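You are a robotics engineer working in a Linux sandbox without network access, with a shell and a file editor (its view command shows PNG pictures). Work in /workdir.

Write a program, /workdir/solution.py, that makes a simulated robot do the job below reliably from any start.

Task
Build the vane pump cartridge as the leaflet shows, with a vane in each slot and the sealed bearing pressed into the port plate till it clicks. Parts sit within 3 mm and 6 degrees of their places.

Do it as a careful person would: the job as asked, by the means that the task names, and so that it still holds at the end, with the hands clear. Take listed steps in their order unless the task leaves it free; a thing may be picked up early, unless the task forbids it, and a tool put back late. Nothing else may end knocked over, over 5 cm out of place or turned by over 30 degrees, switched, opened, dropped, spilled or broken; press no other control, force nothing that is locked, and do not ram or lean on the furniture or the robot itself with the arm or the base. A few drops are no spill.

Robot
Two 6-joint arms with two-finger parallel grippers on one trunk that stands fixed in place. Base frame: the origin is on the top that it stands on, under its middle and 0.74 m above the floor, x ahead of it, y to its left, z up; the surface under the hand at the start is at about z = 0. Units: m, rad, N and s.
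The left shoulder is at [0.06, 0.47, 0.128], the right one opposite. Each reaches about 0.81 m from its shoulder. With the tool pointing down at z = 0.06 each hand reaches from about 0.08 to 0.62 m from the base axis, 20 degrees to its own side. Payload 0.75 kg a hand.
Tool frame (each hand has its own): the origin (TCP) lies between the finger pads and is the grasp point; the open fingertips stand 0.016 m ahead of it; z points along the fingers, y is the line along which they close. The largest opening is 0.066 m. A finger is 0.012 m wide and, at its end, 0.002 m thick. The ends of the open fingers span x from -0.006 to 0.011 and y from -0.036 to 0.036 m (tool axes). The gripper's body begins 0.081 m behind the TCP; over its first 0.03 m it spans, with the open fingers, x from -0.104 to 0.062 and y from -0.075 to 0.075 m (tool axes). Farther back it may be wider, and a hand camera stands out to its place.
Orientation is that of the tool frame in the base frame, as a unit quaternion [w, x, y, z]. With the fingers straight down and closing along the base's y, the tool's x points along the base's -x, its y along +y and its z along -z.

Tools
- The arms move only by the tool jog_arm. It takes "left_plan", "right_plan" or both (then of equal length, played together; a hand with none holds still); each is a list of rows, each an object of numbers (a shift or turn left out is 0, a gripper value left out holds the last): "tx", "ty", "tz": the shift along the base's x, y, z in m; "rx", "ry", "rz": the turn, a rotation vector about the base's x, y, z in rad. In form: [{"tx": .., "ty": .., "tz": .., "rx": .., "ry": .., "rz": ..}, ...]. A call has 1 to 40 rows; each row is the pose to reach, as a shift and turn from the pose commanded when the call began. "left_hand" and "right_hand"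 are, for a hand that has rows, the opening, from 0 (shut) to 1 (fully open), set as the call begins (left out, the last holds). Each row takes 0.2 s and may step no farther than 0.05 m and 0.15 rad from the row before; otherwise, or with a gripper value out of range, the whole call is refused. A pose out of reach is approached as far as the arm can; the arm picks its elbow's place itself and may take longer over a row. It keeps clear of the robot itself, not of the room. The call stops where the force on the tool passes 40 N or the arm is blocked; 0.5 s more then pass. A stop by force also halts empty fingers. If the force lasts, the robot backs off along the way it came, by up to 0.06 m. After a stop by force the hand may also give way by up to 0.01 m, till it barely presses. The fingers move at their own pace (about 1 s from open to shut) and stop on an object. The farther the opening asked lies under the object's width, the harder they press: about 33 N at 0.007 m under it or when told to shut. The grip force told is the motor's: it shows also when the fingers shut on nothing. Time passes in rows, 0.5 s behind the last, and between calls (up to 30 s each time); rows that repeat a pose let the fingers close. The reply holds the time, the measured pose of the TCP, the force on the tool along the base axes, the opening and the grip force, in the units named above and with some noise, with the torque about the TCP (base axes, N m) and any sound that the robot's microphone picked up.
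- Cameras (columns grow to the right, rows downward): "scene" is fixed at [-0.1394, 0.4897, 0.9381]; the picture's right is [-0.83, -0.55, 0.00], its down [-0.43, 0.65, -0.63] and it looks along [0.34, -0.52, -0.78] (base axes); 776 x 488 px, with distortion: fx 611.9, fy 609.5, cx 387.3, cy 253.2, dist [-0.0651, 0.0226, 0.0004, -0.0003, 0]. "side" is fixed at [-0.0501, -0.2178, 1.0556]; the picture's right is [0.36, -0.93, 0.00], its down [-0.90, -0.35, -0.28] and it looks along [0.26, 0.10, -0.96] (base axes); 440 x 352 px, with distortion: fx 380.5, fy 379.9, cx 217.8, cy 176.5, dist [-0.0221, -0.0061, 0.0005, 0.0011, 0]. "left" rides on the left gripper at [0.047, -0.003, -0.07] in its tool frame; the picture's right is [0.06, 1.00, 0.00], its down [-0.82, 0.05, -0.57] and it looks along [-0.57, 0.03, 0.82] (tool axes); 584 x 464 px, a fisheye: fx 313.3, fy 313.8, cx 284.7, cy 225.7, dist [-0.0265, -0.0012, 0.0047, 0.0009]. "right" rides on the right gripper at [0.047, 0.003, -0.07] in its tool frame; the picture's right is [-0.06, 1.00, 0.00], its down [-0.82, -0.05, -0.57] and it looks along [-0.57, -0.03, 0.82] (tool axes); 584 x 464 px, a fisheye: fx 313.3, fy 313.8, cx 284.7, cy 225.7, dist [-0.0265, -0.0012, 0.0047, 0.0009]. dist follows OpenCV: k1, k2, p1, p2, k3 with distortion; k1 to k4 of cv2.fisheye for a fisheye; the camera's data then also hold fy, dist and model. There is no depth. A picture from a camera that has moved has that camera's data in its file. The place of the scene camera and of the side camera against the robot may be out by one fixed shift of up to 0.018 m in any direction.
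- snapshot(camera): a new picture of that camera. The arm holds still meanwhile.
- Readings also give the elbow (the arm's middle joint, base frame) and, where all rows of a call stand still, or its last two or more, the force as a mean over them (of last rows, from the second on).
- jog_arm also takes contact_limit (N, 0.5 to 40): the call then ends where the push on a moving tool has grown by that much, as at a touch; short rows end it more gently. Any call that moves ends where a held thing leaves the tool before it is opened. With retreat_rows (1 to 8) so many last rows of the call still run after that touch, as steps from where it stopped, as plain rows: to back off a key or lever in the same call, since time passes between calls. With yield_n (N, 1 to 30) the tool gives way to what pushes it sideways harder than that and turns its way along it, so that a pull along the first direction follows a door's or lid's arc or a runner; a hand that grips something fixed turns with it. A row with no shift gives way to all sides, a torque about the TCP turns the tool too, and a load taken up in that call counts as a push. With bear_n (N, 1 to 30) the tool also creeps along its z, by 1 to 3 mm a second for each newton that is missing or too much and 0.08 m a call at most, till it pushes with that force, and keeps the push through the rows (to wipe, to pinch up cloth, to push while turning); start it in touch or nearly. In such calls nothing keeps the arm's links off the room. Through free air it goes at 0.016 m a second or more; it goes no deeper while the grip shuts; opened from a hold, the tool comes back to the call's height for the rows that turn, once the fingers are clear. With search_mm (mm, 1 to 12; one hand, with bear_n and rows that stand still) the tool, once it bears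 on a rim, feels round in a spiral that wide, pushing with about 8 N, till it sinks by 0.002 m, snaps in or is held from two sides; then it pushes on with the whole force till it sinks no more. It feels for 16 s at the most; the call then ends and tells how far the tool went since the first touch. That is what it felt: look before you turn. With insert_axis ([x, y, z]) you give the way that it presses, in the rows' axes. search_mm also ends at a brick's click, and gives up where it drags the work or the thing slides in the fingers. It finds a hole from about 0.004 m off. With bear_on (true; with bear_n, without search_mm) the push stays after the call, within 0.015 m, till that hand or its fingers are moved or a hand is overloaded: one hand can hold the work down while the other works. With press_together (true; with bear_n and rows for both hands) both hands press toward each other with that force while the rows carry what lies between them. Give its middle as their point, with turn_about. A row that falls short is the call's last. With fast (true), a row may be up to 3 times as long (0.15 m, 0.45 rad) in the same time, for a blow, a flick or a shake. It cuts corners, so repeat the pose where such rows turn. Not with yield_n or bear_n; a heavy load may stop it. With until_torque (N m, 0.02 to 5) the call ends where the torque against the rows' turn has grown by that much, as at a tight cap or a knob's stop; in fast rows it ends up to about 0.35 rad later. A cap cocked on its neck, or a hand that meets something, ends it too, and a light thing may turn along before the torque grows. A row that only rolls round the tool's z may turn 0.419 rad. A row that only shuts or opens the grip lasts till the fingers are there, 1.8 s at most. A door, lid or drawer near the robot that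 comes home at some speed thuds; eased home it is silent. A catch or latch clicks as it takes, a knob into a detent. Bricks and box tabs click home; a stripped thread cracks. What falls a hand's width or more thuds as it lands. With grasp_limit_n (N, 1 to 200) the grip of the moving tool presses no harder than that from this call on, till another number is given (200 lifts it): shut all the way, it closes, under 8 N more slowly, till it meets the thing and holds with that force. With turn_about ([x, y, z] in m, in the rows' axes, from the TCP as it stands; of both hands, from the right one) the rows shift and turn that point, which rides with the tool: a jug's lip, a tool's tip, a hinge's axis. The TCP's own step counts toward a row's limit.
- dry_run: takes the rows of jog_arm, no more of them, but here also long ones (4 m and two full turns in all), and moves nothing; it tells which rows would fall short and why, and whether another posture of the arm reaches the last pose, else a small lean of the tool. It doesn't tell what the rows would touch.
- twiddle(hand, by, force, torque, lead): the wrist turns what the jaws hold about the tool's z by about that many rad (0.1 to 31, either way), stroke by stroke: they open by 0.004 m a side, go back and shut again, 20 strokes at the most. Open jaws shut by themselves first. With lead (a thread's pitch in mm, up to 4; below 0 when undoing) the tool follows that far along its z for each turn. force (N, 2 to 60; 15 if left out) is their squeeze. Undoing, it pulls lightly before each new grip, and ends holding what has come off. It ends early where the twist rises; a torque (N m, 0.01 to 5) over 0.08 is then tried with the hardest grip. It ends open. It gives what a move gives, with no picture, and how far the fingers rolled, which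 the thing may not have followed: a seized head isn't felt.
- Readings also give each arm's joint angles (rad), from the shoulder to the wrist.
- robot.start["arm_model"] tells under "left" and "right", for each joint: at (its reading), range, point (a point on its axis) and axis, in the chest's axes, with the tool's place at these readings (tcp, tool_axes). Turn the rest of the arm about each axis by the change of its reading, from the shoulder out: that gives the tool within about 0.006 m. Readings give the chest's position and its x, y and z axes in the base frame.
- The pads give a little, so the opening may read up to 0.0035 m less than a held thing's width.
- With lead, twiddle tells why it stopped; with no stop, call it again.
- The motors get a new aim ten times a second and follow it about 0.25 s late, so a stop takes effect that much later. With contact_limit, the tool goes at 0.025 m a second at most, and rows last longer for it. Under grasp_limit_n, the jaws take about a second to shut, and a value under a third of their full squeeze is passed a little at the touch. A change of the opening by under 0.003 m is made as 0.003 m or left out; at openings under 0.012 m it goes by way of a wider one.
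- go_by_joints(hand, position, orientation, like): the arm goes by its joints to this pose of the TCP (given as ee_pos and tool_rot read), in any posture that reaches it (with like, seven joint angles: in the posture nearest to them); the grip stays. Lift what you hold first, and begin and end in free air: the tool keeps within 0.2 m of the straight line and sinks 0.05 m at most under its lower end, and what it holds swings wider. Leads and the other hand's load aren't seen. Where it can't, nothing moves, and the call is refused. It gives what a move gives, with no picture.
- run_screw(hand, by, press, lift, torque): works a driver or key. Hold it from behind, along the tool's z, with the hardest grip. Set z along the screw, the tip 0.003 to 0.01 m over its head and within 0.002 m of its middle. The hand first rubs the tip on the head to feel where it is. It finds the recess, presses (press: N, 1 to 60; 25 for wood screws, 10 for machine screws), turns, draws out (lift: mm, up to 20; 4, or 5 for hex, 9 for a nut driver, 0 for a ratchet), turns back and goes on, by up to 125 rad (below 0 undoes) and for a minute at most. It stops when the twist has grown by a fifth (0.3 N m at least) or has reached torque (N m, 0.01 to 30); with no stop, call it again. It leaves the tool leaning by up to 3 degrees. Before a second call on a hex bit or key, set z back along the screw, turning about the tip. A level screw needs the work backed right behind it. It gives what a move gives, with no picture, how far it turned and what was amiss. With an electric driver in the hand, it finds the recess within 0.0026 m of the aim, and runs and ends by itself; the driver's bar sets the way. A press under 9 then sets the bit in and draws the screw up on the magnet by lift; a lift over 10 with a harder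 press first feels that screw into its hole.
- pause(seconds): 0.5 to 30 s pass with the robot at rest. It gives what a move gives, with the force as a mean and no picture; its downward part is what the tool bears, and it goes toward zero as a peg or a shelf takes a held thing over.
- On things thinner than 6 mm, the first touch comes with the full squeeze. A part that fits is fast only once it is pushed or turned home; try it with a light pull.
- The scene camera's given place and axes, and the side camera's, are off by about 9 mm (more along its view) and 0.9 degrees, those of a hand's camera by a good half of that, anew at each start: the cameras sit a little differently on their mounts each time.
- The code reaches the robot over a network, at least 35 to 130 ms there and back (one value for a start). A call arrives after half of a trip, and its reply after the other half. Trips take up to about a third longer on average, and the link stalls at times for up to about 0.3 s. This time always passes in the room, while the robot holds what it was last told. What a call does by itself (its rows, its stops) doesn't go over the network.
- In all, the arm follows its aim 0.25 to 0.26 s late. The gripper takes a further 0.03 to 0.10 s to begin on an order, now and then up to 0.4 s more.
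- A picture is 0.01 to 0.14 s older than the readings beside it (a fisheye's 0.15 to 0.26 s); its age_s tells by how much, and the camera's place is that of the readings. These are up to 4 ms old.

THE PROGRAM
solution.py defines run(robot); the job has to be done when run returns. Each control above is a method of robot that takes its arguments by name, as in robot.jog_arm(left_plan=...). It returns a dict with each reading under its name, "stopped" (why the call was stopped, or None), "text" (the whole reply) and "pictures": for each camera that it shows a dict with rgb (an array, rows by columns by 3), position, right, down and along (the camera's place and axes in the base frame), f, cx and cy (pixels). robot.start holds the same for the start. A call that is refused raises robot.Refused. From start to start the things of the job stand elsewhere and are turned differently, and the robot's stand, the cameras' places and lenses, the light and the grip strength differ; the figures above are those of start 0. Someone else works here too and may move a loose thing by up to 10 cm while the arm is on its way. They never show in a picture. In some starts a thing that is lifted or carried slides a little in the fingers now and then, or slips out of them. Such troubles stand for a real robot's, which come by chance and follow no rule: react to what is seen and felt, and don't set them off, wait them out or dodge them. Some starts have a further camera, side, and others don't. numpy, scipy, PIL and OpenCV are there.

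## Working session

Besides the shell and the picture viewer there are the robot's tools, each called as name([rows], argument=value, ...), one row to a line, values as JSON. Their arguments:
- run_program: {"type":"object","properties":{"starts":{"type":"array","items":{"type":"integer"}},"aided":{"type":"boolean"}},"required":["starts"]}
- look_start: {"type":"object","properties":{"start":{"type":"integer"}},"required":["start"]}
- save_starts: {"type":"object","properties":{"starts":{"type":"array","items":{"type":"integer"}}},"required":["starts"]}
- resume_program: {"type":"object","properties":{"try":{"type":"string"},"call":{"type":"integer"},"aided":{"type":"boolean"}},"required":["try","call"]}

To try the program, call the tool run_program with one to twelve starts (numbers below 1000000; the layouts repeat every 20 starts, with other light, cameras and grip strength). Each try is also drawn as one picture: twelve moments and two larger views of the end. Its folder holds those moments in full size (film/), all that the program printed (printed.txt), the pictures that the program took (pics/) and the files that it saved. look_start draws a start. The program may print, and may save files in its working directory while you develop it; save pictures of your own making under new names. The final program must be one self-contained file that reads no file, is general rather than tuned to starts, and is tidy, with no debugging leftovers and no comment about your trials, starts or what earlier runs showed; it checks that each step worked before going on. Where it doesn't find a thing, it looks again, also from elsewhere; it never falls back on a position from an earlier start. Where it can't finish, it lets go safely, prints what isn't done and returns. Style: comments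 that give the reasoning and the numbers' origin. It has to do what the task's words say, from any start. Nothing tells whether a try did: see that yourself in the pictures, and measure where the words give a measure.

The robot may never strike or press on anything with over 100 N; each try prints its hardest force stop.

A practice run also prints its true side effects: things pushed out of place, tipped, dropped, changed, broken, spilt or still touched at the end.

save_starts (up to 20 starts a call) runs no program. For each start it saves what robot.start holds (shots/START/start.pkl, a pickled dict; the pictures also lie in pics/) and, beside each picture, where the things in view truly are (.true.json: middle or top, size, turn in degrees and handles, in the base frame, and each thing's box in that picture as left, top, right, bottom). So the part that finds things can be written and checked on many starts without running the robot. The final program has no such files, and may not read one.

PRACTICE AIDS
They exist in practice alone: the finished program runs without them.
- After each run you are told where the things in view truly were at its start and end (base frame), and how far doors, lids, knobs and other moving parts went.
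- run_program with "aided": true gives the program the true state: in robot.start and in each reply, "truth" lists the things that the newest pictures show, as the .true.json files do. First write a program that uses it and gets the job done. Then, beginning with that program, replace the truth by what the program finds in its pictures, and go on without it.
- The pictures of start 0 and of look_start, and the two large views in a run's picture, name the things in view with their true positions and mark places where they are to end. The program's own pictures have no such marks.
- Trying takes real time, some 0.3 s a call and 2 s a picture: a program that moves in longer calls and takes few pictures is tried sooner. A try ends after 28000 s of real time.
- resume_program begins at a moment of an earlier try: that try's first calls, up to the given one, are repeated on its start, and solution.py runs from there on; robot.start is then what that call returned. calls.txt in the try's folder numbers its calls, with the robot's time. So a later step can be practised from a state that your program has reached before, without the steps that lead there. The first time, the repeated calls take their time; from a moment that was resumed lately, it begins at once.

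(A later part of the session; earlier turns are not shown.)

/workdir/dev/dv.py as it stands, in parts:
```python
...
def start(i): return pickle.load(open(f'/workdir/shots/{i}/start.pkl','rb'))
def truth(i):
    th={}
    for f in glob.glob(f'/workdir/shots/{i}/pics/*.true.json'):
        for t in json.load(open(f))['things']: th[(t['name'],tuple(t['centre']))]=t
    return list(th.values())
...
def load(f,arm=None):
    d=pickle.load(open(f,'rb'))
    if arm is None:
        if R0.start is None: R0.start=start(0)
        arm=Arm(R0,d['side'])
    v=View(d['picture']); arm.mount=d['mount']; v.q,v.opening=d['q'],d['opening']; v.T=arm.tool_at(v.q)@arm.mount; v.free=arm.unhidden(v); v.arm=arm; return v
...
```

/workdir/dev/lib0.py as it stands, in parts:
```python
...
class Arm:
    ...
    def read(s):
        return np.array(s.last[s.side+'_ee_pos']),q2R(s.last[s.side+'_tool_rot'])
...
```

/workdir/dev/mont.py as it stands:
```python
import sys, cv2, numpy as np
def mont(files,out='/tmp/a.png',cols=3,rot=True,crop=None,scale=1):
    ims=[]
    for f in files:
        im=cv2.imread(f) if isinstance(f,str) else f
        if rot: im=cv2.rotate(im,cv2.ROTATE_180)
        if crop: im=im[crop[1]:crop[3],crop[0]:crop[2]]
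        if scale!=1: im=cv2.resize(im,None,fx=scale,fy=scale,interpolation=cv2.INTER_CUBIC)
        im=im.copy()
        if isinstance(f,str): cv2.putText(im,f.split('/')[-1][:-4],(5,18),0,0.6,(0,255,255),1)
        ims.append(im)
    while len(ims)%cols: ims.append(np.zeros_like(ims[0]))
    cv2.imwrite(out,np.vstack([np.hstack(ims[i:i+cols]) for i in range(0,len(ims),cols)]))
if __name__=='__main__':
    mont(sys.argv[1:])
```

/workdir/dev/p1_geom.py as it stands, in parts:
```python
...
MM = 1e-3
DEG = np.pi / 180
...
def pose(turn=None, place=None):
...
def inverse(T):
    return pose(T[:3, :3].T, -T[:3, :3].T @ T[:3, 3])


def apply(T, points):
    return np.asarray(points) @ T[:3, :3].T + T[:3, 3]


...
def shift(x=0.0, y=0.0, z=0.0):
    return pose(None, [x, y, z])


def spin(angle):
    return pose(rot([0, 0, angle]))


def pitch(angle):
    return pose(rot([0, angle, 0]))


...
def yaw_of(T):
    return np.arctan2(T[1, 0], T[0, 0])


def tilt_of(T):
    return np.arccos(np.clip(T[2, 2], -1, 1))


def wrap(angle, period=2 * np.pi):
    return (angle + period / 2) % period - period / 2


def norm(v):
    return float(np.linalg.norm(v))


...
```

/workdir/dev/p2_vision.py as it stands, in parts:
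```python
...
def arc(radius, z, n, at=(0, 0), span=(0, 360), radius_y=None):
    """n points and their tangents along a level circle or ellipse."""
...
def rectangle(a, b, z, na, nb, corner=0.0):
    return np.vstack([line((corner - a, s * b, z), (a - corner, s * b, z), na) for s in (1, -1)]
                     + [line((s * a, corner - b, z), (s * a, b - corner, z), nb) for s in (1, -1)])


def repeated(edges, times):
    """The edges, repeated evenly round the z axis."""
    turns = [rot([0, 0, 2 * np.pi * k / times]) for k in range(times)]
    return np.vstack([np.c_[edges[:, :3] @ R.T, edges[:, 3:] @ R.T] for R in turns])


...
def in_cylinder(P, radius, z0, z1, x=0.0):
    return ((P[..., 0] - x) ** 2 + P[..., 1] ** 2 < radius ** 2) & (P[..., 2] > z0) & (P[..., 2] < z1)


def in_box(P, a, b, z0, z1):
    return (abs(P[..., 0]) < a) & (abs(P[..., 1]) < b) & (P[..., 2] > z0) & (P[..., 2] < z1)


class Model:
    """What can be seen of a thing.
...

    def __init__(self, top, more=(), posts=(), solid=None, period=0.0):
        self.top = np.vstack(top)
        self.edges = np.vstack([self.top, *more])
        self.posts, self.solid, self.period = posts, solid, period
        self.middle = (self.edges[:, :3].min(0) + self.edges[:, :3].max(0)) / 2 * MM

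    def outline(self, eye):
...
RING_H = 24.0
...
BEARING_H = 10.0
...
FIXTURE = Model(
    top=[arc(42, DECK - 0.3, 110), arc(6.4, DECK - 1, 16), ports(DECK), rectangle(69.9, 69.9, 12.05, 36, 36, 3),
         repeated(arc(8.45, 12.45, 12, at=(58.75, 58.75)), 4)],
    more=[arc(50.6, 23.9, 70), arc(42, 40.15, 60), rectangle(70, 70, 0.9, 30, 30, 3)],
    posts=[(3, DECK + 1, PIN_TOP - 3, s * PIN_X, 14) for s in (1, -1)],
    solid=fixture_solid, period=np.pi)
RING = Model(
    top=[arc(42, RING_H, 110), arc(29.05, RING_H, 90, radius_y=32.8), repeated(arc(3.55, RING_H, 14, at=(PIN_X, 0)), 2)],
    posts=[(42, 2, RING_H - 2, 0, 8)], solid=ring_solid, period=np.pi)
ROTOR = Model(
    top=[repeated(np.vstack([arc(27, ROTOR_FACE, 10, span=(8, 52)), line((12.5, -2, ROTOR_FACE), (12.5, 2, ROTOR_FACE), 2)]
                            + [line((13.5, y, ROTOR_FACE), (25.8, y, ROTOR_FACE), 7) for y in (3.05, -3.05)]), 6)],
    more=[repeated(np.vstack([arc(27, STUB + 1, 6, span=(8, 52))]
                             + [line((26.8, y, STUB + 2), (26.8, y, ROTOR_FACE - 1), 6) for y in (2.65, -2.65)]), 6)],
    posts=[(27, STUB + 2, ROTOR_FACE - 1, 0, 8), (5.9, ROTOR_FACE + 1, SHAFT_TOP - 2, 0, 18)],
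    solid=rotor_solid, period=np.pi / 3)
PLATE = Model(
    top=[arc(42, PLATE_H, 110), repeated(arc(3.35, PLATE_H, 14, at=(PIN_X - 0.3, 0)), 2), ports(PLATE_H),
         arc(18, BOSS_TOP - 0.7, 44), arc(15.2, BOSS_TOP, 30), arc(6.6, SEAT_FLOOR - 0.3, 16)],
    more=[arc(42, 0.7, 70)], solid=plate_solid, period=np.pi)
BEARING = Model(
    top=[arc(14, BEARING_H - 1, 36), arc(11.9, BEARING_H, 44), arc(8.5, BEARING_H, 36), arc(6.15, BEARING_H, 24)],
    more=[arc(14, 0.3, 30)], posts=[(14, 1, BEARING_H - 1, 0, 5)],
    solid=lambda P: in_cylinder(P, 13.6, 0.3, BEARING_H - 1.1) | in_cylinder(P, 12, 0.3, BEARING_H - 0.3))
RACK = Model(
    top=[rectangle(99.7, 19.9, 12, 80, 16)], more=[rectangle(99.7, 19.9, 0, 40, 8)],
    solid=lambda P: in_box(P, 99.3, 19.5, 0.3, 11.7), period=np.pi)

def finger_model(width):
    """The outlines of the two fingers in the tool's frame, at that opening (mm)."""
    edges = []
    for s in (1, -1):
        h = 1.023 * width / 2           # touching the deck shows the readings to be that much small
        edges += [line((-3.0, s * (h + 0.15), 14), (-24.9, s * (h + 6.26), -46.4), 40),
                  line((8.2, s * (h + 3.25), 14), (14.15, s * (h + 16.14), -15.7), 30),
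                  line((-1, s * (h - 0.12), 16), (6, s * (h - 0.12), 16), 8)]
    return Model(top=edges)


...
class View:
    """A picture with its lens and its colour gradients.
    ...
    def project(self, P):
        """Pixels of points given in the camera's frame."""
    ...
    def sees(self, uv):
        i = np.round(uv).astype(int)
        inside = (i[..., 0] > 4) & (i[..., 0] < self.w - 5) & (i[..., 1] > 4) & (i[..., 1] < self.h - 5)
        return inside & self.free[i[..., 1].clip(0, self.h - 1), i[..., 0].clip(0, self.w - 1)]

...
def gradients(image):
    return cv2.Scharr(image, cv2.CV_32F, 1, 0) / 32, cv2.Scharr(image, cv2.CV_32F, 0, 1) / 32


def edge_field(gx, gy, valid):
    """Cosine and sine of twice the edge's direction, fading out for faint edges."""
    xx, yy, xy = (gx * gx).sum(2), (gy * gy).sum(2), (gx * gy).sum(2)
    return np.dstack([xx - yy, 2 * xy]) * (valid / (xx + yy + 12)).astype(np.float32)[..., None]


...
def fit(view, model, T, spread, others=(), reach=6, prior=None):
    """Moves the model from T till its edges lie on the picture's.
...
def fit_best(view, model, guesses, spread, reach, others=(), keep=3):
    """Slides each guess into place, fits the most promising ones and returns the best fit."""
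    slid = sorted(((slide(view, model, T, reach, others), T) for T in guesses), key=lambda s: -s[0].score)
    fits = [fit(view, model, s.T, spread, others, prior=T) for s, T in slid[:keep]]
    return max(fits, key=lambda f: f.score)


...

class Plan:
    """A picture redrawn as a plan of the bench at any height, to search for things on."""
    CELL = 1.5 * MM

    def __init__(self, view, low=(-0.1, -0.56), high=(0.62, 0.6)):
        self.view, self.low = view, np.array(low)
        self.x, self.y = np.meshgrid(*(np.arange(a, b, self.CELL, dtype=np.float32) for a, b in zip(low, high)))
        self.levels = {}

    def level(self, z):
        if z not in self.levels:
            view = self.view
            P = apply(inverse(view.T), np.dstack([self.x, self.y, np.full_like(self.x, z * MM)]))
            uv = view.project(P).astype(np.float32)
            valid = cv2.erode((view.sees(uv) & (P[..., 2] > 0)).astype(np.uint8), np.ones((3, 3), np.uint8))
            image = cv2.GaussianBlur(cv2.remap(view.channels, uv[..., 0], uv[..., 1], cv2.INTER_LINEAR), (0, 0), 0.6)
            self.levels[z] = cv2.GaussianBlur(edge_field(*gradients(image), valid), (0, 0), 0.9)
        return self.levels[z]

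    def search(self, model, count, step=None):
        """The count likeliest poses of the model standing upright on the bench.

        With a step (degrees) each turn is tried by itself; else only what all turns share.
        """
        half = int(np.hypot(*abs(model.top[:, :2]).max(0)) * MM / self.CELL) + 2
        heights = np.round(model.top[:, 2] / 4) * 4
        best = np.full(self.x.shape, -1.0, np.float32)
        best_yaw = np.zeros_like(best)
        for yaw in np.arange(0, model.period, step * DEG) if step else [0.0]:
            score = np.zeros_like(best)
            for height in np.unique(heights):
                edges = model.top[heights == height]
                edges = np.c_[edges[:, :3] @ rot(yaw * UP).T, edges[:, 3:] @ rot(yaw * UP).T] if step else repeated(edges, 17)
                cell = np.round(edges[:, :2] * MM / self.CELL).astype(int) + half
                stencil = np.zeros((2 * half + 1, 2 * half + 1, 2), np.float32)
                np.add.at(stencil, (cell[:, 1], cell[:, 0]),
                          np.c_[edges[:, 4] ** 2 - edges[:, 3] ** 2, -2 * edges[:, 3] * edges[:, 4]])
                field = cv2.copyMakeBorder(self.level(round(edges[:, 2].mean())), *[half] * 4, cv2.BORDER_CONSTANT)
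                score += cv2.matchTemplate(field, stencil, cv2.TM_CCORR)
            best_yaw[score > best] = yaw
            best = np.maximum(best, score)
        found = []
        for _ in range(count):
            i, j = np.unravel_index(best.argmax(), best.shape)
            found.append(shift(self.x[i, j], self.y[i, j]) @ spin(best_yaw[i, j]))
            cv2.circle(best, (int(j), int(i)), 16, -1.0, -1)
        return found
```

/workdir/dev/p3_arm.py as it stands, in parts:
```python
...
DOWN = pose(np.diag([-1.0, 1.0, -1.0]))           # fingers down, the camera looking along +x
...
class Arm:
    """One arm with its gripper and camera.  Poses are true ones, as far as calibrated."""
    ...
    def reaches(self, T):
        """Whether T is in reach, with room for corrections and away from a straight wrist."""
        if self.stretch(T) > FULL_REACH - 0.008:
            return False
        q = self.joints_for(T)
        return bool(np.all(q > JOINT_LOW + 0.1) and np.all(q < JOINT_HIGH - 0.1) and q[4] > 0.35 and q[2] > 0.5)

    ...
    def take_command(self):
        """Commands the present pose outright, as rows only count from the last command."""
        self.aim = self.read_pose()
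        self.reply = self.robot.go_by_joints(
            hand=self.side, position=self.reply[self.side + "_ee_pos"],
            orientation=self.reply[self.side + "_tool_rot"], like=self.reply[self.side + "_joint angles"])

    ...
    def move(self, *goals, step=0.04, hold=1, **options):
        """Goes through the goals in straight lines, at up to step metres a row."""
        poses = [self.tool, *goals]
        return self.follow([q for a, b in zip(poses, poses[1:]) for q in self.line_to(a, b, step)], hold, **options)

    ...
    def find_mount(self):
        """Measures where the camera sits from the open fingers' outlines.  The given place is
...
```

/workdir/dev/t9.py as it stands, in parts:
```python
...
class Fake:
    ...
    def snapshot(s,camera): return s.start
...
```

```bash
cd /workdir/dev; cat > t18.py <<'E'
from dv import *
for i in range(20):
    s=start(i); m=s['arm_model']['right']
    print(i, s['chest position'], np.round(s['right_ee_pos'],3), np.round(s['left_ee_pos'],3), [np.round(j['point'],3).tolist() for j in (m['joints'] if 'joints' in m else [])][:2], list(s['pictures']))
print(start(1)['arm_model']['right'])
print(start(1)['text'])
E
python3 t18.py
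```

```text
0 [0.0001, -0.0, 0.128] [ 0.33 -0.37  0.28] [0.4  0.47 0.27] [] ['scene', 'right', 'left', 'side']
1 [0.0, -0.0, 0.1281] [ 0.27 -0.23  0.31] [0.29 0.02 0.24] [] ['scene', 'right', 'left', 'side']
2 [-0.0003, 0.0001, 0.1282] [ 0.33 -0.12  0.24] [0.33 0.12 0.24] [] ['scene', 'right', 'left', 'side']
3 [-0.0001, -0.0002, 0.128] [ 0.35 -0.23  0.24] [0.34 0.08 0.24] [] ['scene', 'right', 'left', 'side']
4 [0.0001, -0.0, 0.128] [ 0.35 -0.23  0.24] [0.28 0.08 0.28] [] ['scene', 'right', 'left', 'side']
5 [-0.0001, 0.0001, 0.1279] [ 0.31 -0.47  0.29] [0.4  0.47 0.29] [] ['scene', 'right', 'left', 'side']
6 [0.0001, 0.0, 0.128] [ 0.3  -0.18  0.24] [0.29 0.03 0.24] [] ['scene', 'right', 'left', 'side']
7 [0.0002, 0.0, 0.128] [ 0.3  -0.18  0.24] [0.33 0.11 0.24] [] ['scene', 'right', 'left', 'side']
8 [-0.0001, 0.0, 0.1279] [ 0.3  -0.19  0.28] [0.34 0.09 0.24] [] ['scene', 'right', 'left', 'side']
9 [0.0001, -0.0, 0.1281] [ 0.27 -0.09  0.28] [0.32 0.16 0.27] [] ['scene', 'right', 'left', 'side']
10 [0.0001, -0.0001, 0.1281] [ 0.3  -0.18  0.28] [0.28 0.07 0.29] [] ['scene', 'right', 'left', 'side']
11 [-0.0001, 0.0001, 0.1281] [ 0.38 -0.43  0.3 ] [0.4  0.47 0.29] [] ['scene', 'right', 'left', 'side']
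12 [0.0001, 0.0001, 0.1281] [ 0.34 -0.11  0.27] [0.3  0.18 0.27] [] ['scene', 'right', 'left', 'side']
13 [-0.0, 0.0, 0.1279] [ 0.31 -0.18  0.24] [0.34 0.08 0.24] [] ['scene', 'right', 'left', 'side']
14 [-0.0001, -0.0001, 0.1279] [ 0.35 -0.23  0.25] [0.33 0.13 0.24] [] ['scene', 'right', 'left', 'side']
15 [-0.0002, -0.0, 0.1278] [ 0.31 -0.17  0.24] [0.28 0.06 0.28] [] ['scene', 'right', 'left', 'side']
16 [-0.0002, -0.0, 0.1277] [ 0.31 -0.17  0.28] [0.33 0.12 0.24] [] ['scene', 'right', 'left', 'side']
17 [0.0, 0.0, 0.1279] [ 0.28 -0.07  0.29] [0.28 0.21 0.3 ] [] ['scene', 'right', 'left', 'side']
18 [-0.0, 0.0001, 0.1282] [ 0.34 -0.1   0.24] [0.31 0.16 0.27] [] ['scene', 'right', 'left', 'side']
19 [0.0, 0.0001, 0.1279] [ 0.33 -0.12  0.24] [0.32 0.14 0.24] [] ['scene', 'right', 'left', 'side']
{'at': [0.85312, -0.07802, 0.0, 1.37986, 0.00087, 1.85843, 0.85067], 'range': [[-3.05433, 3.05433], [-1.81514, 1.22173], [0.0, 0.0], [0.03491, 3.10669], [-3.05433, 3.05433], [-1.8326, 2.19911], [-3.05433, 3.05433]], 'point': [[0.06, -0.47, -0.048], [0.06, -0.47, 0.0], [0.06, -0.47, 0.0], [0.0837, -0.4429, 0.3038], [0.2105, -0.2976, 0.3569], [0.2738, -0.225, 0.3835], [0.2725, -0.2264, 0.2788]], 'axis': [[0.0, 0.0, 1.0], [-0.7534, 0.6576, 0.0], [0.0, 0.0, 0.0], [-0.7534, 0.6576, 0.0], [0.634, 0.7263, 0.2657], [-0.7535, 0.6574, 0.0008], [-0.0128, -0.0135, -0.9998]], 'slides': [False, False, False, False, False, False, False], 'tcp': [0.2714, -0.2277, 0.1838], 'tool_axes': [[-0.9999, -0.0019, 0.0121], [-0.0021, 0.9999, -0.0135], [-0.012, -0.0135, -0.9998]]}
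clock: 0.0
left_ee_pos: [0.2869, 0.0239, 0.2423]
left_tool_rot: [-0.005, 0.004, 1.0, 0.01]
left_force: [-0.2, 0.4, 0.0]
left_ft_torque: [0.0, 0.02, -0.03]
left_grip_width: 0.066
left_grip_force: 0.1
left_joint angles: [1.1, 0.63, 0.0, 0.578, 0.0, 1.958, 1.091]
left_elbow: [0.162, 0.2701, 0.3347]
right_ee_pos: [0.2713, -0.2278, 0.3118]
right_tool_rot: [-0.006, -0.001, 1.0, -0.007]
right_force: [-0.4, -0.3, 0.5]
right_ft_torque: [-0.03, 0.02, 0.0]
right_grip_width: 0.066
right_grip_force: 0.1
right_joint angles: [0.853, -0.079, 0.0, 1.381, 0.0, 1.859, 0.85]
right_elbow: [0.084, -0.4429, 0.4321]
chest position: [0.0, -0.0, 0.1281]
chest axes: [[1.0, -0.0002, 0.0], [0.0002, 1.0, 0.0], [0.0, 0.0, 1.0]]
```

```bash
cd /workdir/runs; python3 -c "
import cv2,numpy as np
a=[cv2.imread(f) for f in ['009_start6/film/02_15s.png','009_start6/film/03_20s.png']]
print(a[0].shape)
im=np.hstack(a); s=1300/im.shape[1]; cv2.imwrite('/tmp/a.png',cv2.resize(im,None,fx=s,fy=s,interpolation=cv2.INTER_AREA))"
```

```text
(400, 640, 3)
```

View /tmp/a.png

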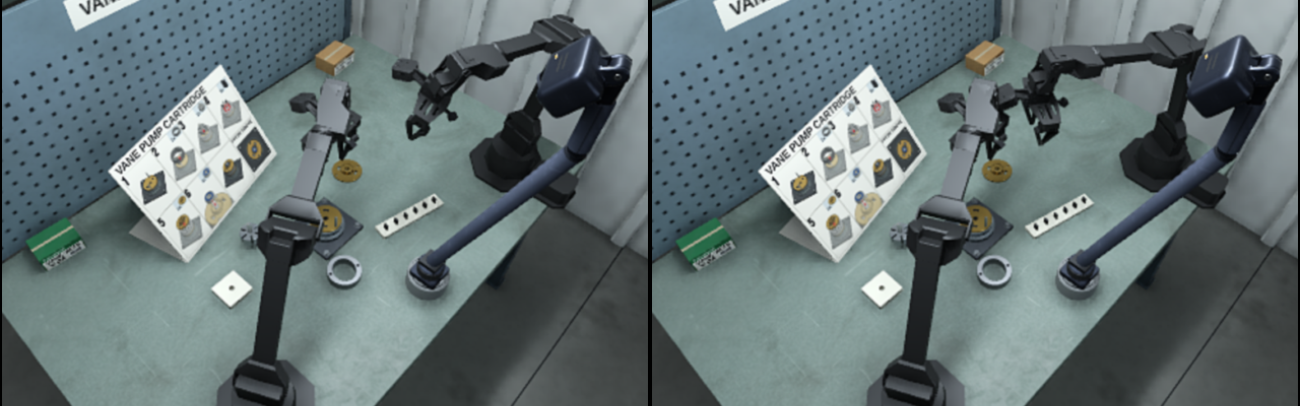

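```bash
cd /workdir/dev; df -h /workdir | tail -1; cat > rec.py <<'E'


# ---- DEV ONLY: recorder
import pickle as _pickle, time as _time, builtins as _b
np.set_printoptions(suppress=True, precision=2, linewidth=170)
_LOG = open('log.txt', 'w')
def log(*a):
    _b.print('[%d]' % len(_REC.calls), *a, file=_LOG, flush=True)
def _strip(r):
    r = dict(r)
    if 'pictures' in r:
        r['pictures'] = {c: {k: v for k, v in p.items() if k != 'rgb'} for c, p in r['pictures'].items()}
    return r
class _Recorder:
    def __init__(self, robot):
        self._r = robot; self.start = robot.start; self.Refused = robot.Refused; self.calls = []
    def __getattr__(self, name):
        def call(**kw):
            try:
                r = getattr(self._r, name)(**kw)
            except self.Refused as e:
                self.calls.append((name, kw, str(e))); log('REFUSED', name, e); raise
            self.calls.append((name, kw, _strip(r)))
            odd = [k for k in r if 'reach' in k or 'sound' in k or 'hear' in k]
            if r.get('stopped') or odd: log('NOTE', name, r.get('stopped'), [(k, r[k]) for k in odd])
            return r
        return call
_run = run
def run(robot):
    global _REC
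    _REC = _Recorder(robot)
    t = _time.process_time()
    try:
        _run(_REC)
    finally:
        log('cpu', _time.process_time() - t)
        _pickle.dump((_strip(robot.start), _REC.calls), open('rec.pkl', 'wb'))
E
cat > e9.py <<'E'


def keep(robot,arm,name):
    r=robot.snapshot(camera=arm.side); p=r['pictures'][arm.side]
    _pickle.dump(dict(picture=p,side=arm.side,q=arm.q,opening=arm.opening,mount=arm.mount),open(name+'.pkl','wb'))
    return View(p)
def eye_pose(arm,target,yaw,down,dist):
    R=spin(yaw)@pitch(-(down-21)*DEG)@DOWN
    ray=R[:3,:3]@np.array([-np.sin(21*DEG),0,np.cos(21*DEG)])
    return pose(R[:3,:3],np.array(target)-dist*ray-R[:3,:3]@arm.mount[:3,3])
def run(robot):
    arms=[Arm(robot,s) for s in ('right','left')]
    for arm in arms:
        arm.take_command(); arm.move(shift(.3,-.47*arm.sense,.27)@DOWN,hold=2); log(arm.find_mount(),arm.mount[:3,3]/MM)
    best=None
    for cam in ('scene','side'):
        if cam in robot.start['pictures']:
            v=View(robot.snapshot(camera=cam)['pictures'][cam])
            for T in Plan(v,(0.1,-0.3),(0.5,0.35)).search(FIXTURE,3,5):
                f=fit_best(v,FIXTURE,[T,T@spin(np.pi/2)],(20,20,20,1,1,5),3)
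                if best is None or f.score>best.score: best=f
    X=np.r_[best.T[:2,3],.04]; log(X,best.score)
    for arm in arms:
        s=arm.sense; side=arm.side
        for k,(x,y,yaw,lean) in enumerate([(.28,-.44,90,0),(.28,-.27,90,0),(.2,-.16,15,20),(.28,-.1,90,0)]):
            T=shift(x,y*s,.28)@spin(yaw*s*DEG)@pitch(-lean*DEG)@DOWN
            log(k,arm.reaches(T),arm.move(T,hold=2)); keep(robot,arm,f'sweep_{side}{k}')
        h=np.arctan2(*(X-arm.shoulder)[1::-1])
        for k,(dy,down,dist) in enumerate([(45,25,.23),(0,15,.21),(-45,25,.23),(0,50,.26)]):
            for more in range(0,45,5):
                T=eye_pose(arm,X,h+s*dy*DEG,down+more,dist+more*.002)
                if arm.reaches(T) and T[2,3]>.135: break
            else: log('no view',k); continue
            log(k,more,T[:3,3],arm.move(T,hold=2)); keep(robot,arm,f'cal_{side}{k}')
        arm.move(shift(.3,-.47*s,.27)@DOWN)
E
cat p1_geom.py p2_vision.py p3_arm.py e9.py rec.py > ../solution.py; rm -rf ../runs/009_start{1,2,4,7,8}
```

```text
/dev/vda        252G  2.0G   80G   3% /
```

run_program(starts=[2,7,8,13,17,19])

```text
start 2: the program ran to its end; ended at 73 s after 42 calls; force stops 0; side effects: none; picture: runs/010_start2/film.png
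truly, at the start (base frame, m): cam ring middle [0.446, 0.18, 0.012], turned 104.0 degrees; slotted rotor middle [0.348, 0.325, 0.033], turned 54.0 degrees; carbon vane middle [0.242, -0.094, 0.016], turned 8.0 degrees; carbon vane middle [0.246, -0.126, 0.016], turned 8.0 degrees; carbon vane middle [0.25, -0.158, 0.016], turned 8.0 degrees; carbon vane middle [0.255, -0.189, 0.016], turned 8.0 degrees; carbon vane middle [0.259, -0.221, 0.016], turned 8.0 degrees; carbon vane middle [0.263, -0.253, 0.016], turned 8.0 degrees; port plate middle [0.262, 0.212, 0.01], turned 97.0 degrees; sealed bearing middle [0.141, 0.066, 0.005], turned -15.0 degrees; vane rack middle [0.253, -0.173, 0.006], turned -82.0 degrees; rotor block middle [0.271, 0.324, 0.008], turned -93.0 degrees; leaflet middle [0.627, 0.139, 0.133], turned -92.0 degrees
truly, at the end (base frame, m): cam ring middle [0.446, 0.18, 0.012], turned 104.0 degrees; slotted rotor middle [0.348, 0.325, 0.033], turned 54.0 degrees; carbon vane middle [0.242, -0.094, 0.016], turned 8.0 degrees; carbon vane middle [0.246, -0.126, 0.016], turned 8.0 degrees; carbon vane middle [0.25, -0.158, 0.016], turned 8.0 degrees; carbon vane middle [0.255, -0.189, 0.016], turned 8.0 degrees; carbon vane middle [0.259, -0.221, 0.016], turned 8.0 degrees; carbon vane middle [0.263, -0.253, 0.016], turned 8.0 degrees; port plate middle [0.262, 0.212, 0.01], turned 97.0 degrees; sealed bearing middle [0.141, 0.066, 0.005], turned -15.0 degrees; rotor block middle [0.271, 0.324, 0.008], turned -93.0 degrees; vane rack middle [0.253, -0.173, 0.006], turned -82.0 degrees

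start 7: the program ran to its end; ended at 72 s after 42 calls; force stops 0; side effects: none; picture: runs/010_start7/film.png
truly, at the start (base frame, m): cam ring middle [0.19, 0.19, 0.012], turned 144.0 degrees; slotted rotor middle [0.444, 0.127, 0.036], turned 44.0 degrees; carbon vane middle [0.151, -0.04, 0.016], turned -22.0 degrees; carbon vane middle [0.139, -0.07, 0.016], turned -22.0 degrees; carbon vane middle [0.127, -0.1, 0.016], turned -22.0 degrees; carbon vane middle [0.115, -0.129, 0.016], turned -22.0 degrees; carbon vane middle [0.103, -0.159, 0.016], turned -22.0 degrees; carbon vane middle [0.091, -0.189, 0.016], turned -22.0 degrees; port plate middle [0.418, -0.086, 0.01], turned -44.0 degrees; sealed bearing middle [0.529, -0.16, 0.005], turned -42.0 degrees; vane rack middle [0.121, -0.115, 0.006], turned -112.0 degrees; leaflet middle [0.61, 0.117, 0.133], turned -90.0 degrees; rotor block middle [0.32, 0.335, 0.008], turned -90.0 degrees
truly, at the end (base frame, m): cam ring middle [0.19, 0.19, 0.012], turned 144.0 degrees; slotted rotor middle [0.444, 0.127, 0.036], turned 44.0 degrees; carbon vane middle [0.151, -0.04, 0.016], turned -22.0 degrees; carbon vane middle [0.139, -0.07, 0.016], turned -22.0 degrees; carbon vane middle [0.127, -0.1, 0.016], turned -22.0 degrees; carbon vane middle [0.115, -0.129, 0.016], turned -22.0 degrees; carbon vane middle [0.103, -0.159, 0.016], turned -22.0 degrees; carbon vane middle [0.091, -0.189, 0.016], turned -22.0 degrees; port plate middle [0.418, -0.086, 0.01], turned -44.0 degrees; sealed bearing middle [0.529, -0.16, 0.005], turned -42.0 degrees; rotor block middle [0.32, 0.335, 0.008], turned -90.0 degrees

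start 8: the program ran to its end; ended at 73 s after 42 calls; force stops 0; side effects: none; picture: runs/010_start8/film.png
truly, at the start (base frame, m): cam ring middle [0.321, 0.216, 0.012], turned -126.0 degrees; slotted rotor middle [0.384, 0.08, 0.033], turned 44.0 degrees; carbon vane middle [0.282, -0.135, 0.016], turned 0.0 degrees; carbon vane middle [0.282, -0.167, 0.016], turned 0.0 degrees; carbon vane middle [0.282, -0.199, 0.016], turned 0.0 degrees; carbon vane middle [0.282, -0.231, 0.016], turned 0.0 degrees; carbon vane middle [0.281, -0.263, 0.016], turned 0.0 degrees; carbon vane middle [0.281, -0.295, 0.016], turned 0.0 degrees; port plate middle [0.397, -0.102, 0.01], turned 116.0 degrees; sealed bearing middle [0.152, -0.19, 0.005], turned -103.0 degrees; vane rack middle [0.282, -0.215, 0.006], turned -90.0 degrees; leaflet middle [0.595, 0.017, 0.133], turned -93.0 degrees; rotor block middle [0.32, 0.335, 0.008], turned -90.0 degrees
truly, at the end (base frame, m): cam ring middle [0.321, 0.216, 0.012], turned -126.0 degrees; slotted rotor middle [0.384, 0.08, 0.033], turned 44.0 degrees; carbon vane middle [0.282, -0.135, 0.016], turned 0.0 degrees; carbon vane middle [0.282, -0.167, 0.016], turned 0.0 degrees; carbon vane middle [0.282, -0.199, 0.016], turned 0.0 degrees; carbon vane middle [0.282, -0.231, 0.016], turned 0.0 degrees; carbon vane middle [0.281, -0.263, 0.016], turned 0.0 degrees; carbon vane middle [0.281, -0.295, 0.016], turned 0.0 degrees; port plate middle [0.397, -0.102, 0.01], turned 116.0 degrees; sealed bearing middle [0.152, -0.19, 0.005], turned -103.0 degrees; rotor block middle [0.32, 0.335, 0.008], turned -90.0 degrees; vane rack middle [0.282, -0.215, 0.006], turned -90.0 degrees

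start 13: the program ran to its end; ended at 73 s after 42 calls; force stops 0; side effects: none; picture: runs/010_start13/film.png
truly, at the start (base frame, m): cam ring middle [0.05, 0.214, 0.012], turned 153.0 degrees; slotted rotor middle [0.285, 0.34, 0.033], turned 176.0 degrees; carbon vane middle [0.073, -0.085, 0.016], turned 22.0 degrees; carbon vane middle [0.085, -0.114, 0.016], turned 22.0 degrees; carbon vane middle [0.097, -0.144, 0.016], turned 22.0 degrees; carbon vane middle [0.109, -0.174, 0.016], turned 22.0 degrees; carbon vane middle [0.121, -0.203, 0.016], turned 22.0 degrees; carbon vane middle [0.132, -0.233, 0.016], turned 22.0 degrees; port plate middle [0.377, 0.037, 0.01], turned -81.0 degrees; sealed bearing middle [0.35, -0.086, 0.005], turned 86.0 degrees; rotor block middle [0.305, 0.255, 0.008], turned -100.0 degrees; vane rack middle [0.103, -0.159, 0.006], turned -68.0 degrees; leaflet middle [0.622, 0.119, 0.133], turned -89.0 degrees
truly, at the end (base frame, m): cam ring middle [0.05, 0.214, 0.012], turned 153.0 degrees; slotted rotor middle [0.285, 0.34, 0.033], turned 176.0 degrees; carbon vane middle [0.073, -0.085, 0.016], turned 22.0 degrees; carbon vane middle [0.085, -0.114, 0.016], turned 22.0 degrees; carbon vane middle [0.097, -0.144, 0.016], turned 22.0 degrees; carbon vane middle [0.109, -0.174, 0.016], turned 22.0 degrees; carbon vane middle [0.121, -0.203, 0.016], turned 22.0 degrees; carbon vane middle [0.132, -0.233, 0.016], turned 22.0 degrees; port plate middle [0.377, 0.037, 0.01], turned -81.0 degrees; sealed bearing middle [0.35, -0.086, 0.005], turned 86.0 degrees; rotor block middle [0.305, 0.255, 0.008], turned -100.0 degrees

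start 17: the program ran to its end; ended at 77 s after 42 calls; force stops 0; side effects: none; picture: runs/010_start17/film.png
truly, at the start (base frame, m): cam ring middle [0.327, 0.306, 0.012], turned 73.0 degrees; slotted rotor middle [0.162, 0.104, 0.036], turned -32.0 degrees; carbon vane middle [0.346, -0.029, 0.016], turned -20.0 degrees; carbon vane middle [0.335, -0.059, 0.016], turned -20.0 degrees; carbon vane middle [0.324, -0.089, 0.016], turned -20.0 degrees; carbon vane middle [0.313, -0.119, 0.016], turned -20.0 degrees; carbon vane middle [0.302, -0.149, 0.016], turned -20.0 degrees; carbon vane middle [0.291, -0.179, 0.016], turned -20.0 degrees; port plate middle [0.447, 0.313, 0.01], turned 100.0 degrees; sealed bearing middle [0.119, 0.033, 0.005], turned -22.0 degrees; vane rack middle [0.318, -0.104, 0.006], turned -110.0 degrees; rotor block middle [0.32, 0.435, 0.008], turned -90.0 degrees; leaflet middle [0.631, 0.269, 0.133], turned -95.0 degrees
truly, at the end (base frame, m): cam ring middle [0.327, 0.306, 0.012], turned 73.0 degrees; slotted rotor middle [0.162, 0.104, 0.036], turned -32.0 degrees; carbon vane middle [0.346, -0.029, 0.016], turned -20.0 degrees; carbon vane middle [0.335, -0.059, 0.016], turned -20.0 degrees; carbon vane middle [0.324, -0.089, 0.016], turned -20.0 degrees; carbon vane middle [0.313, -0.119, 0.016], turned -20.0 degrees; carbon vane middle [0.302, -0.149, 0.016], turned -20.0 degrees; carbon vane middle [0.291, -0.179, 0.016], turned -20.0 degrees; port plate middle [0.447, 0.313, 0.01], turned 100.0 degrees; sealed bearing middle [0.119, 0.033, 0.005], turned -22.0 degrees; rotor block middle [0.32, 0.435, 0.008], turned -90.0 degrees; leaflet middle [0.631, 0.269, 0.133], turned -95.0 degrees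; vane rack middle [0.318, -0.104, 0.006], turned -110.0 degrees

start 19: the program ran to its end; ended at 75 s after 42 calls; force stops 0; side effects: none; picture: runs/010_start19/film.png
truly, at the start (base frame, m): cam ring middle [0.416, 0.231, 0.012], turned 81.0 degrees; slotted rotor middle [0.244, 0.258, 0.036], turned 166.0 degrees; carbon vane middle [0.106, 0.048, 0.016], turned 34.0 degrees; carbon vane middle [0.124, 0.022, 0.016], turned 34.0 degrees; carbon vane middle [0.142, -0.005, 0.016], turned 34.0 degrees; carbon vane middle [0.159, -0.032, 0.016], turned 34.0 degrees; carbon vane middle [0.177, -0.058, 0.016], turned 34.0 degrees; carbon vane middle [0.195, -0.085, 0.016], turned 34.0 degrees; port plate middle [0.309, -0.308, 0.01], turned 140.0 degrees; sealed bearing middle [0.433, -0.001, 0.005], turned -55.0 degrees; vane rack middle [0.15, -0.018, 0.006], turned -56.0 degrees; leaflet middle [0.605, 0.079, 0.133], turned -94.0 degrees; rotor block middle [0.32, 0.385, 0.008], turned -90.0 degrees
truly, at the end (base frame, m): cam ring middle [0.416, 0.231, 0.012], turned 81.0 degrees; slotted rotor middle [0.244, 0.258, 0.036], turned 166.0 degrees; carbon vane middle [0.106, 0.048, 0.016], turned 34.0 degrees; carbon vane middle [0.124, 0.022, 0.016], turned 34.0 degrees; carbon vane middle [0.142, -0.005, 0.016], turned 34.0 degrees; carbon vane middle [0.159, -0.032, 0.016], turned 34.0 degrees; carbon vane middle [0.177, -0.058, 0.016], turned 34.0 degrees; carbon vane middle [0.195, -0.085, 0.016], turned 34.0 degrees; port plate middle [0.309, -0.308, 0.01], turned 140.0 degrees; sealed bearing middle [0.433, -0.001, 0.005], turned -55.0 degrees; rotor block middle [0.32, 0.385, 0.008], turned -90.0 degrees
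```

```bash
cd /workdir/dev; cat > t20.py <<'E'
from dv import *
import sys
d=sys.argv[1]
mont([load(f'../runs/{d}/sweep_{s}{k}.pkl').rgb[...,::-1] for s in ('right','left') for k in range(4)],cols=4,scale=.6)
E
python3 t20.py 010_start13
```

```text
(no output)
```

View /tmp/a.png

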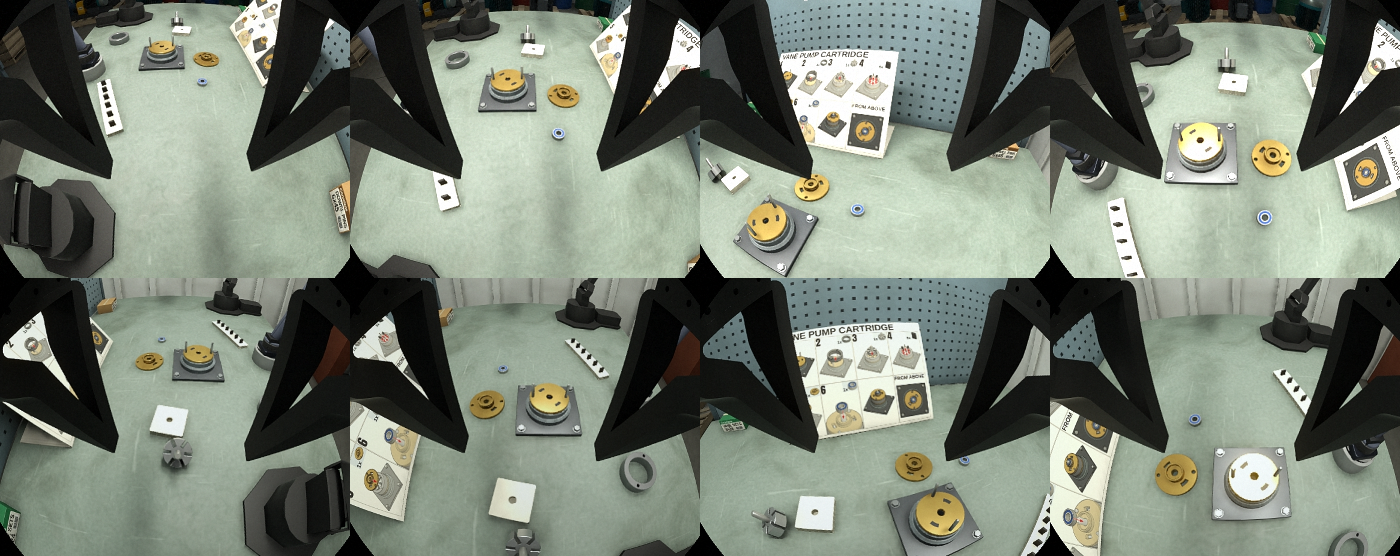

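```bash
cd /workdir/dev; python3 - <<'E'
s=open('p2_vision.py').read()
i=s.index('class Plan:')
s=s[:i]+'''class Plan:
    """A picture redrawn as a plan of the bench at any height, to search for things on."""
    CELL = 1.5 * MM

    def __init__(self, view):
        # Farther off than the camera is high, things are too foreshortened to search for.
        eye = view.T[:3, 3]
        middle, half = eye[:2] + 0.5 * eye[2] * view.T[:2, 2], eye[2]
        self.x, self.y = np.meshgrid(*(np.arange(c - half, c + half, self.CELL, dtype=np.float32) for c in middle))
        self.view, self.levels = view, {}

    def level(self, z):
        if z not in self.levels:
            view = self.view
            P = apply(inverse(view.T), np.dstack([self.x, self.y, np.full_like(self.x, z * MM)]))
            uv = view.project(P).astype(np.float32)
            valid = cv2.erode((view.sees(uv) & (P[..., 2] > 0)).astype(np.uint8), np.ones((3, 3), np.uint8))
            image = cv2.GaussianBlur(cv2.remap(view.channels, uv[..., 0], uv[..., 1], cv2.INTER_LINEAR), (0, 0), 0.6)
            self.levels[z] = cv2.GaussianBlur(edge_field(*gradients(image), valid), (0, 0), 0.9)
        return self.levels[z]

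    def match(self, edges):
        """How well level edges (mm) fit when centred on each cell."""
        half = int(np.hypot(edges[:, 0], edges[:, 1]).max() * MM / self.CELL) + 2
        heights = np.round(edges[:, 2] / 6) * 6
        score = np.zeros(self.x.shape, np.float32)
        for height in np.unique(heights):
            some = edges[heights == height]
            cell = np.round(some[:, :2] * MM / self.CELL).astype(int) + half
            stencil = np.zeros((2 * half + 1, 2 * half + 1, 2), np.float32)
            np.add.at(stencil, (cell[:, 1], cell[:, 0]), np.c_[some[:, 4] ** 2 - some[:, 3] ** 2, -2 * some[:, 3] * some[:, 4]])
            field = cv2.copyMakeBorder(self.level(height), *[half] * 4, cv2.BORDER_CONSTANT)
            score += cv2.matchTemplate(field, stencil, cv2.TM_CCORR)
        return score / len(edges)

    def search(self, model, rest, count, taken=()):
        """The count likeliest (score, pose) of the model lying on the bench as in pose rest,
        outside the places taken by other things, each (model, pose)."""
        edges = repeated(model.top, 17) if model.round else model.top
        upright = tilt_of(rest) < DEG
        if model.round:
            yaws = [0.0] if upright else np.arange(0, 360, 30) * DEG
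        else:
            yaws = np.arange(0, np.pi, 3 * MM / norm(model.top[:, :2].max(0) * MM) * 2)
        best = np.full(self.x.shape, -1.0, np.float32)
        best_yaw = np.zeros_like(best)
        for yaw in yaws:
            T = spin(yaw) @ rest
            score = self.match(np.c_[apply(T, edges[:, :3] * MM) / MM, edges[:, 3:] @ T[:3, :3].T])
            best_yaw[score > best] = yaw
            best = np.maximum(best, score)
        for other, T in taken:
            P = apply(inverse(T), np.dstack([self.x, self.y, np.zeros_like(self.x)])) / MM
            best[other.covers(P)] = -1
        found = []
        for _ in range(count):
            i, j = np.unravel_index(best.argmax(), best.shape)
            found.append((best[i, j], shift(self.x[i, j], self.y[i, j]) @ spin(best_yaw[i, j]) @ rest))
            cv2.circle(best, (int(j), int(i)), 16, -1.0, -1)
        return found
'''
s=s.replace('''        self.middle = (self.edges[:, :3].min(0) + self.edges[:, :3].max(0)) / 2 * MM
''','''        self.round, self.rests = round, [np.eye(4), *rests]
        self.half = abs(self.edges[:, :2]).max(0)
        self.middle = (self.edges[:, :3].min(0) + self.edges[:, :3].max(0)) / 2 * MM

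    def covers(self, P, margin=0.0):
        """Whether points (mm) lie over or under the thing."""
        if self.round:
            return np.hypot(P[..., 0], P[..., 1]) < self.half[0] + margin
        return (abs(P[..., :2]) < self.half + margin).all(-1)
''').replace('solid=None, period=0.0):','solid=None, period=0.0, round=False, rests=()):')
s=s.replace('posts=[(42, 2, RING_H - 2, 0, 8)], solid=ring_solid, period=np.pi)','posts=[(42, 2, RING_H - 2, 0, 8)], solid=ring_solid, period=np.pi, round=True)')
s=s.replace('solid=rotor_solid, period=np.pi / 3)','''solid=rotor_solid, period=np.pi / 3, round=True,
    rests=[shift(z=2.8 * MM) @ pitch(33 * DEG)])           # tipped off its stub, onto its rim''')
s=s.replace('solid=plate_solid, period=np.pi)','solid=plate_solid, period=np.pi, round=True)')
s=s.replace('in_cylinder(P, 12, 0.3, BEARING_H - 0.3))','in_cylinder(P, 12, 0.3, BEARING_H - 0.3), round=True)')
s=s.replace('''

def finger_model''','''BLOCK = Model(
    top=[rectangle(35, 35, 16, 24, 24), arc(6.5, 16, 16)], more=[rectangle(35, 35, 0, 16, 16)],
    solid=lambda P: in_box(P, 34.6, 34.6, 0.3, 15.7), period=np.pi / 2)


def finger_model''')
open('p2_vision.py','w').write(s)
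E
cat > t21.py <<'E'
from dv import *
import sys
def tposes(i):
    d={}
    for t in truth(i): d.setdefault(t['name'],t)
    o={}
    for n,m,a in (('cam ring',RING,90),('slotted rotor',ROTOR,0),('port plate',PLATE,90),('sealed bearing',BEARING,0),('vane rack',RACK,0),('rotor block',BLOCK,0)):
        if n in d: o[m]=shift(*d[n]['centre'][:2])@spin((d[n]['yaw']+a)*DEG)
    return o
RUNS=['009_start0','009_start5','010_start2','010_start7','010_start8','010_start13','010_start17','010_start19']
if __name__=='__main__':
  for d in RUNS:
    out=[]
    for s in ('right','left'):
        for k in range(4):
            v=load(f'../runs/{d}/sweep_{s}{k}.pkl'); t=time.time()
            c=Plan(v).search(FIXTURE,np.eye(4),2)
            fs=[fit_best(v,FIXTURE,[T,T@spin(np.pi/2)],(20,20,20,6,6,6),12) for sc,T in c]
            f=max(fs,key=lambda f:f.score); f=fit(v,FIXTURE,f.T,(20,20,20,6,6,6),reach=6)
            out.append('%.2f/%.2f n%d (%d,%d,%d) y%d'%(c[0][0],f.score,f.count,*f.T[:3,3]/MM,wrap(yaw_of(f.T),np.pi)/DEG))
    print(d,'%.1fs'%(time.time()-t)); print('  ',' | '.join(out[:4])); print('  ',' | '.join(out[4:]))
E
python3 t21.py
```

```text
009_start0 1.6s
   0.30/0.34 n524 (356,-163,-33) y-61 | 0.58/0.84 n456 (229,6,9) y-1 | 0.63/0.86 n494 (224,-1,-3) y-1 | 0.65/0.81 n464 (223,3,1) y-1
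   0.26/0.80 n492 (268,-5,-1) y4 | 0.62/0.79 n490 (254,-5,0) y4 | 0.69/0.82 n529 (243,-9,0) y3 | 0.73/0.75 n509 (240,-8,-5) y4
009_start5 1.7s
   0.42/0.84 n468 (220,-84,15) y0 | 0.63/0.84 n474 (215,-96,1) y0 | 0.37/0.81 n336 (219,-112,-12) y0 | 0.59/0.90 n449 (220,-106,-4) y1
   0.18/0.17 n486 (270,188,-29) y-5 | 0.61/0.81 n467 (236,-106,1) y0 | 0.62/0.83 n498 (231,-107,3) y0 | 0.72/0.80 n489 (235,-108,0) y0
010_start2 1.5s
   0.18/0.20 n479 (285,-100,0) y6 | 0.59/0.86 n465 (274,45,-1) y0 | 0.58/0.90 n507 (281,33,-14) y-1 | 0.69/0.85 n501 (276,38,-5) y0
   0.50/0.84 n466 (301,63,-17) y3 | 0.61/0.58 n480 (302,74,-5) y4 | 0.73/0.92 n532 (305,65,-3) y4 | 0.68/0.84 n511 (297,66,-7) y3
010_start7 1.5s
   0.29/0.34 n490 (419,-64,-27) y-66 | 0.51/0.86 n467 (277,51,4) y-2 | 0.49/0.90 n510 (278,28,-20) y-3 | 0.64/0.85 n500 (272,39,-5) y-2
   0.44/0.85 n466 (287,56,-12) y0 | 0.66/0.82 n475 (290,50,-3) y0 | 0.72/0.92 n532 (289,40,2) y0 | 0.70/0.85 n512 (292,44,-5) y0
010_start8 1.7s
   0.33/0.35 n487 (387,-75,-29) y27 | 0.52/0.78 n467 (266,54,5) y0 | 0.53/0.79 n508 (269,36,-17) y0 | 0.63/0.75 n502 (268,45,-2) y0
   0.41/0.61 n474 (273,67,-24) y-1 | 0.57/0.86 n477 (289,65,-13) y-1 | 0.67/0.93 n525 (302,55,-1) y-2 | 0.66/0.85 n519 (299,58,-8) y-1
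010_start13 1.5s
   0.21/0.22 n532 (90,-434,5) y-82 | 0.43/0.89 n466 (239,64,13) y-2 | 0.62/0.88 n505 (228,54,-4) y-2 | 0.67/0.87 n498 (227,58,2) y-2
   0.43/0.88 n464 (254,49,-2) y3 | 0.69/0.86 n472 (246,51,-3) y3 | 0.69/0.91 n473 (243,51,-3) y3 | 0.75/0.90 n513 (236,50,-5) y3
010_start17 1.4s
   0.18/0.19 n496 (21,-436,-9) y89 | 0.24/0.86 n465 (316,147,-8) y-2 | 0.29/0.89 n356 (307,159,5) y-1 | 0.62/0.85 n475 (308,150,-3) y-2
   0.58/0.82 n470 (281,137,9) y0 | 0.72/0.82 n500 (274,147,-1) y1 | 0.55/0.90 n456 (270,159,-9) y1 | 0.54/0.84 n357 (272,155,-3) y0
010_start19 1.5s
   0.24/0.30 n515 (321,-293,-39) y-26 | 0.30/0.80 n465 (293,117,12) y-1 | 0.56/0.85 n495 (277,118,3) y0 | 0.64/0.80 n477 (284,116,4) y-1
   0.55/0.85 n465 (288,94,2) y2 | 0.68/0.82 n489 (283,104,-4) y2 | 0.65/0.93 n531 (282,114,-8) y2 | 0.71/0.85 n498 (279,110,-6) y1
```

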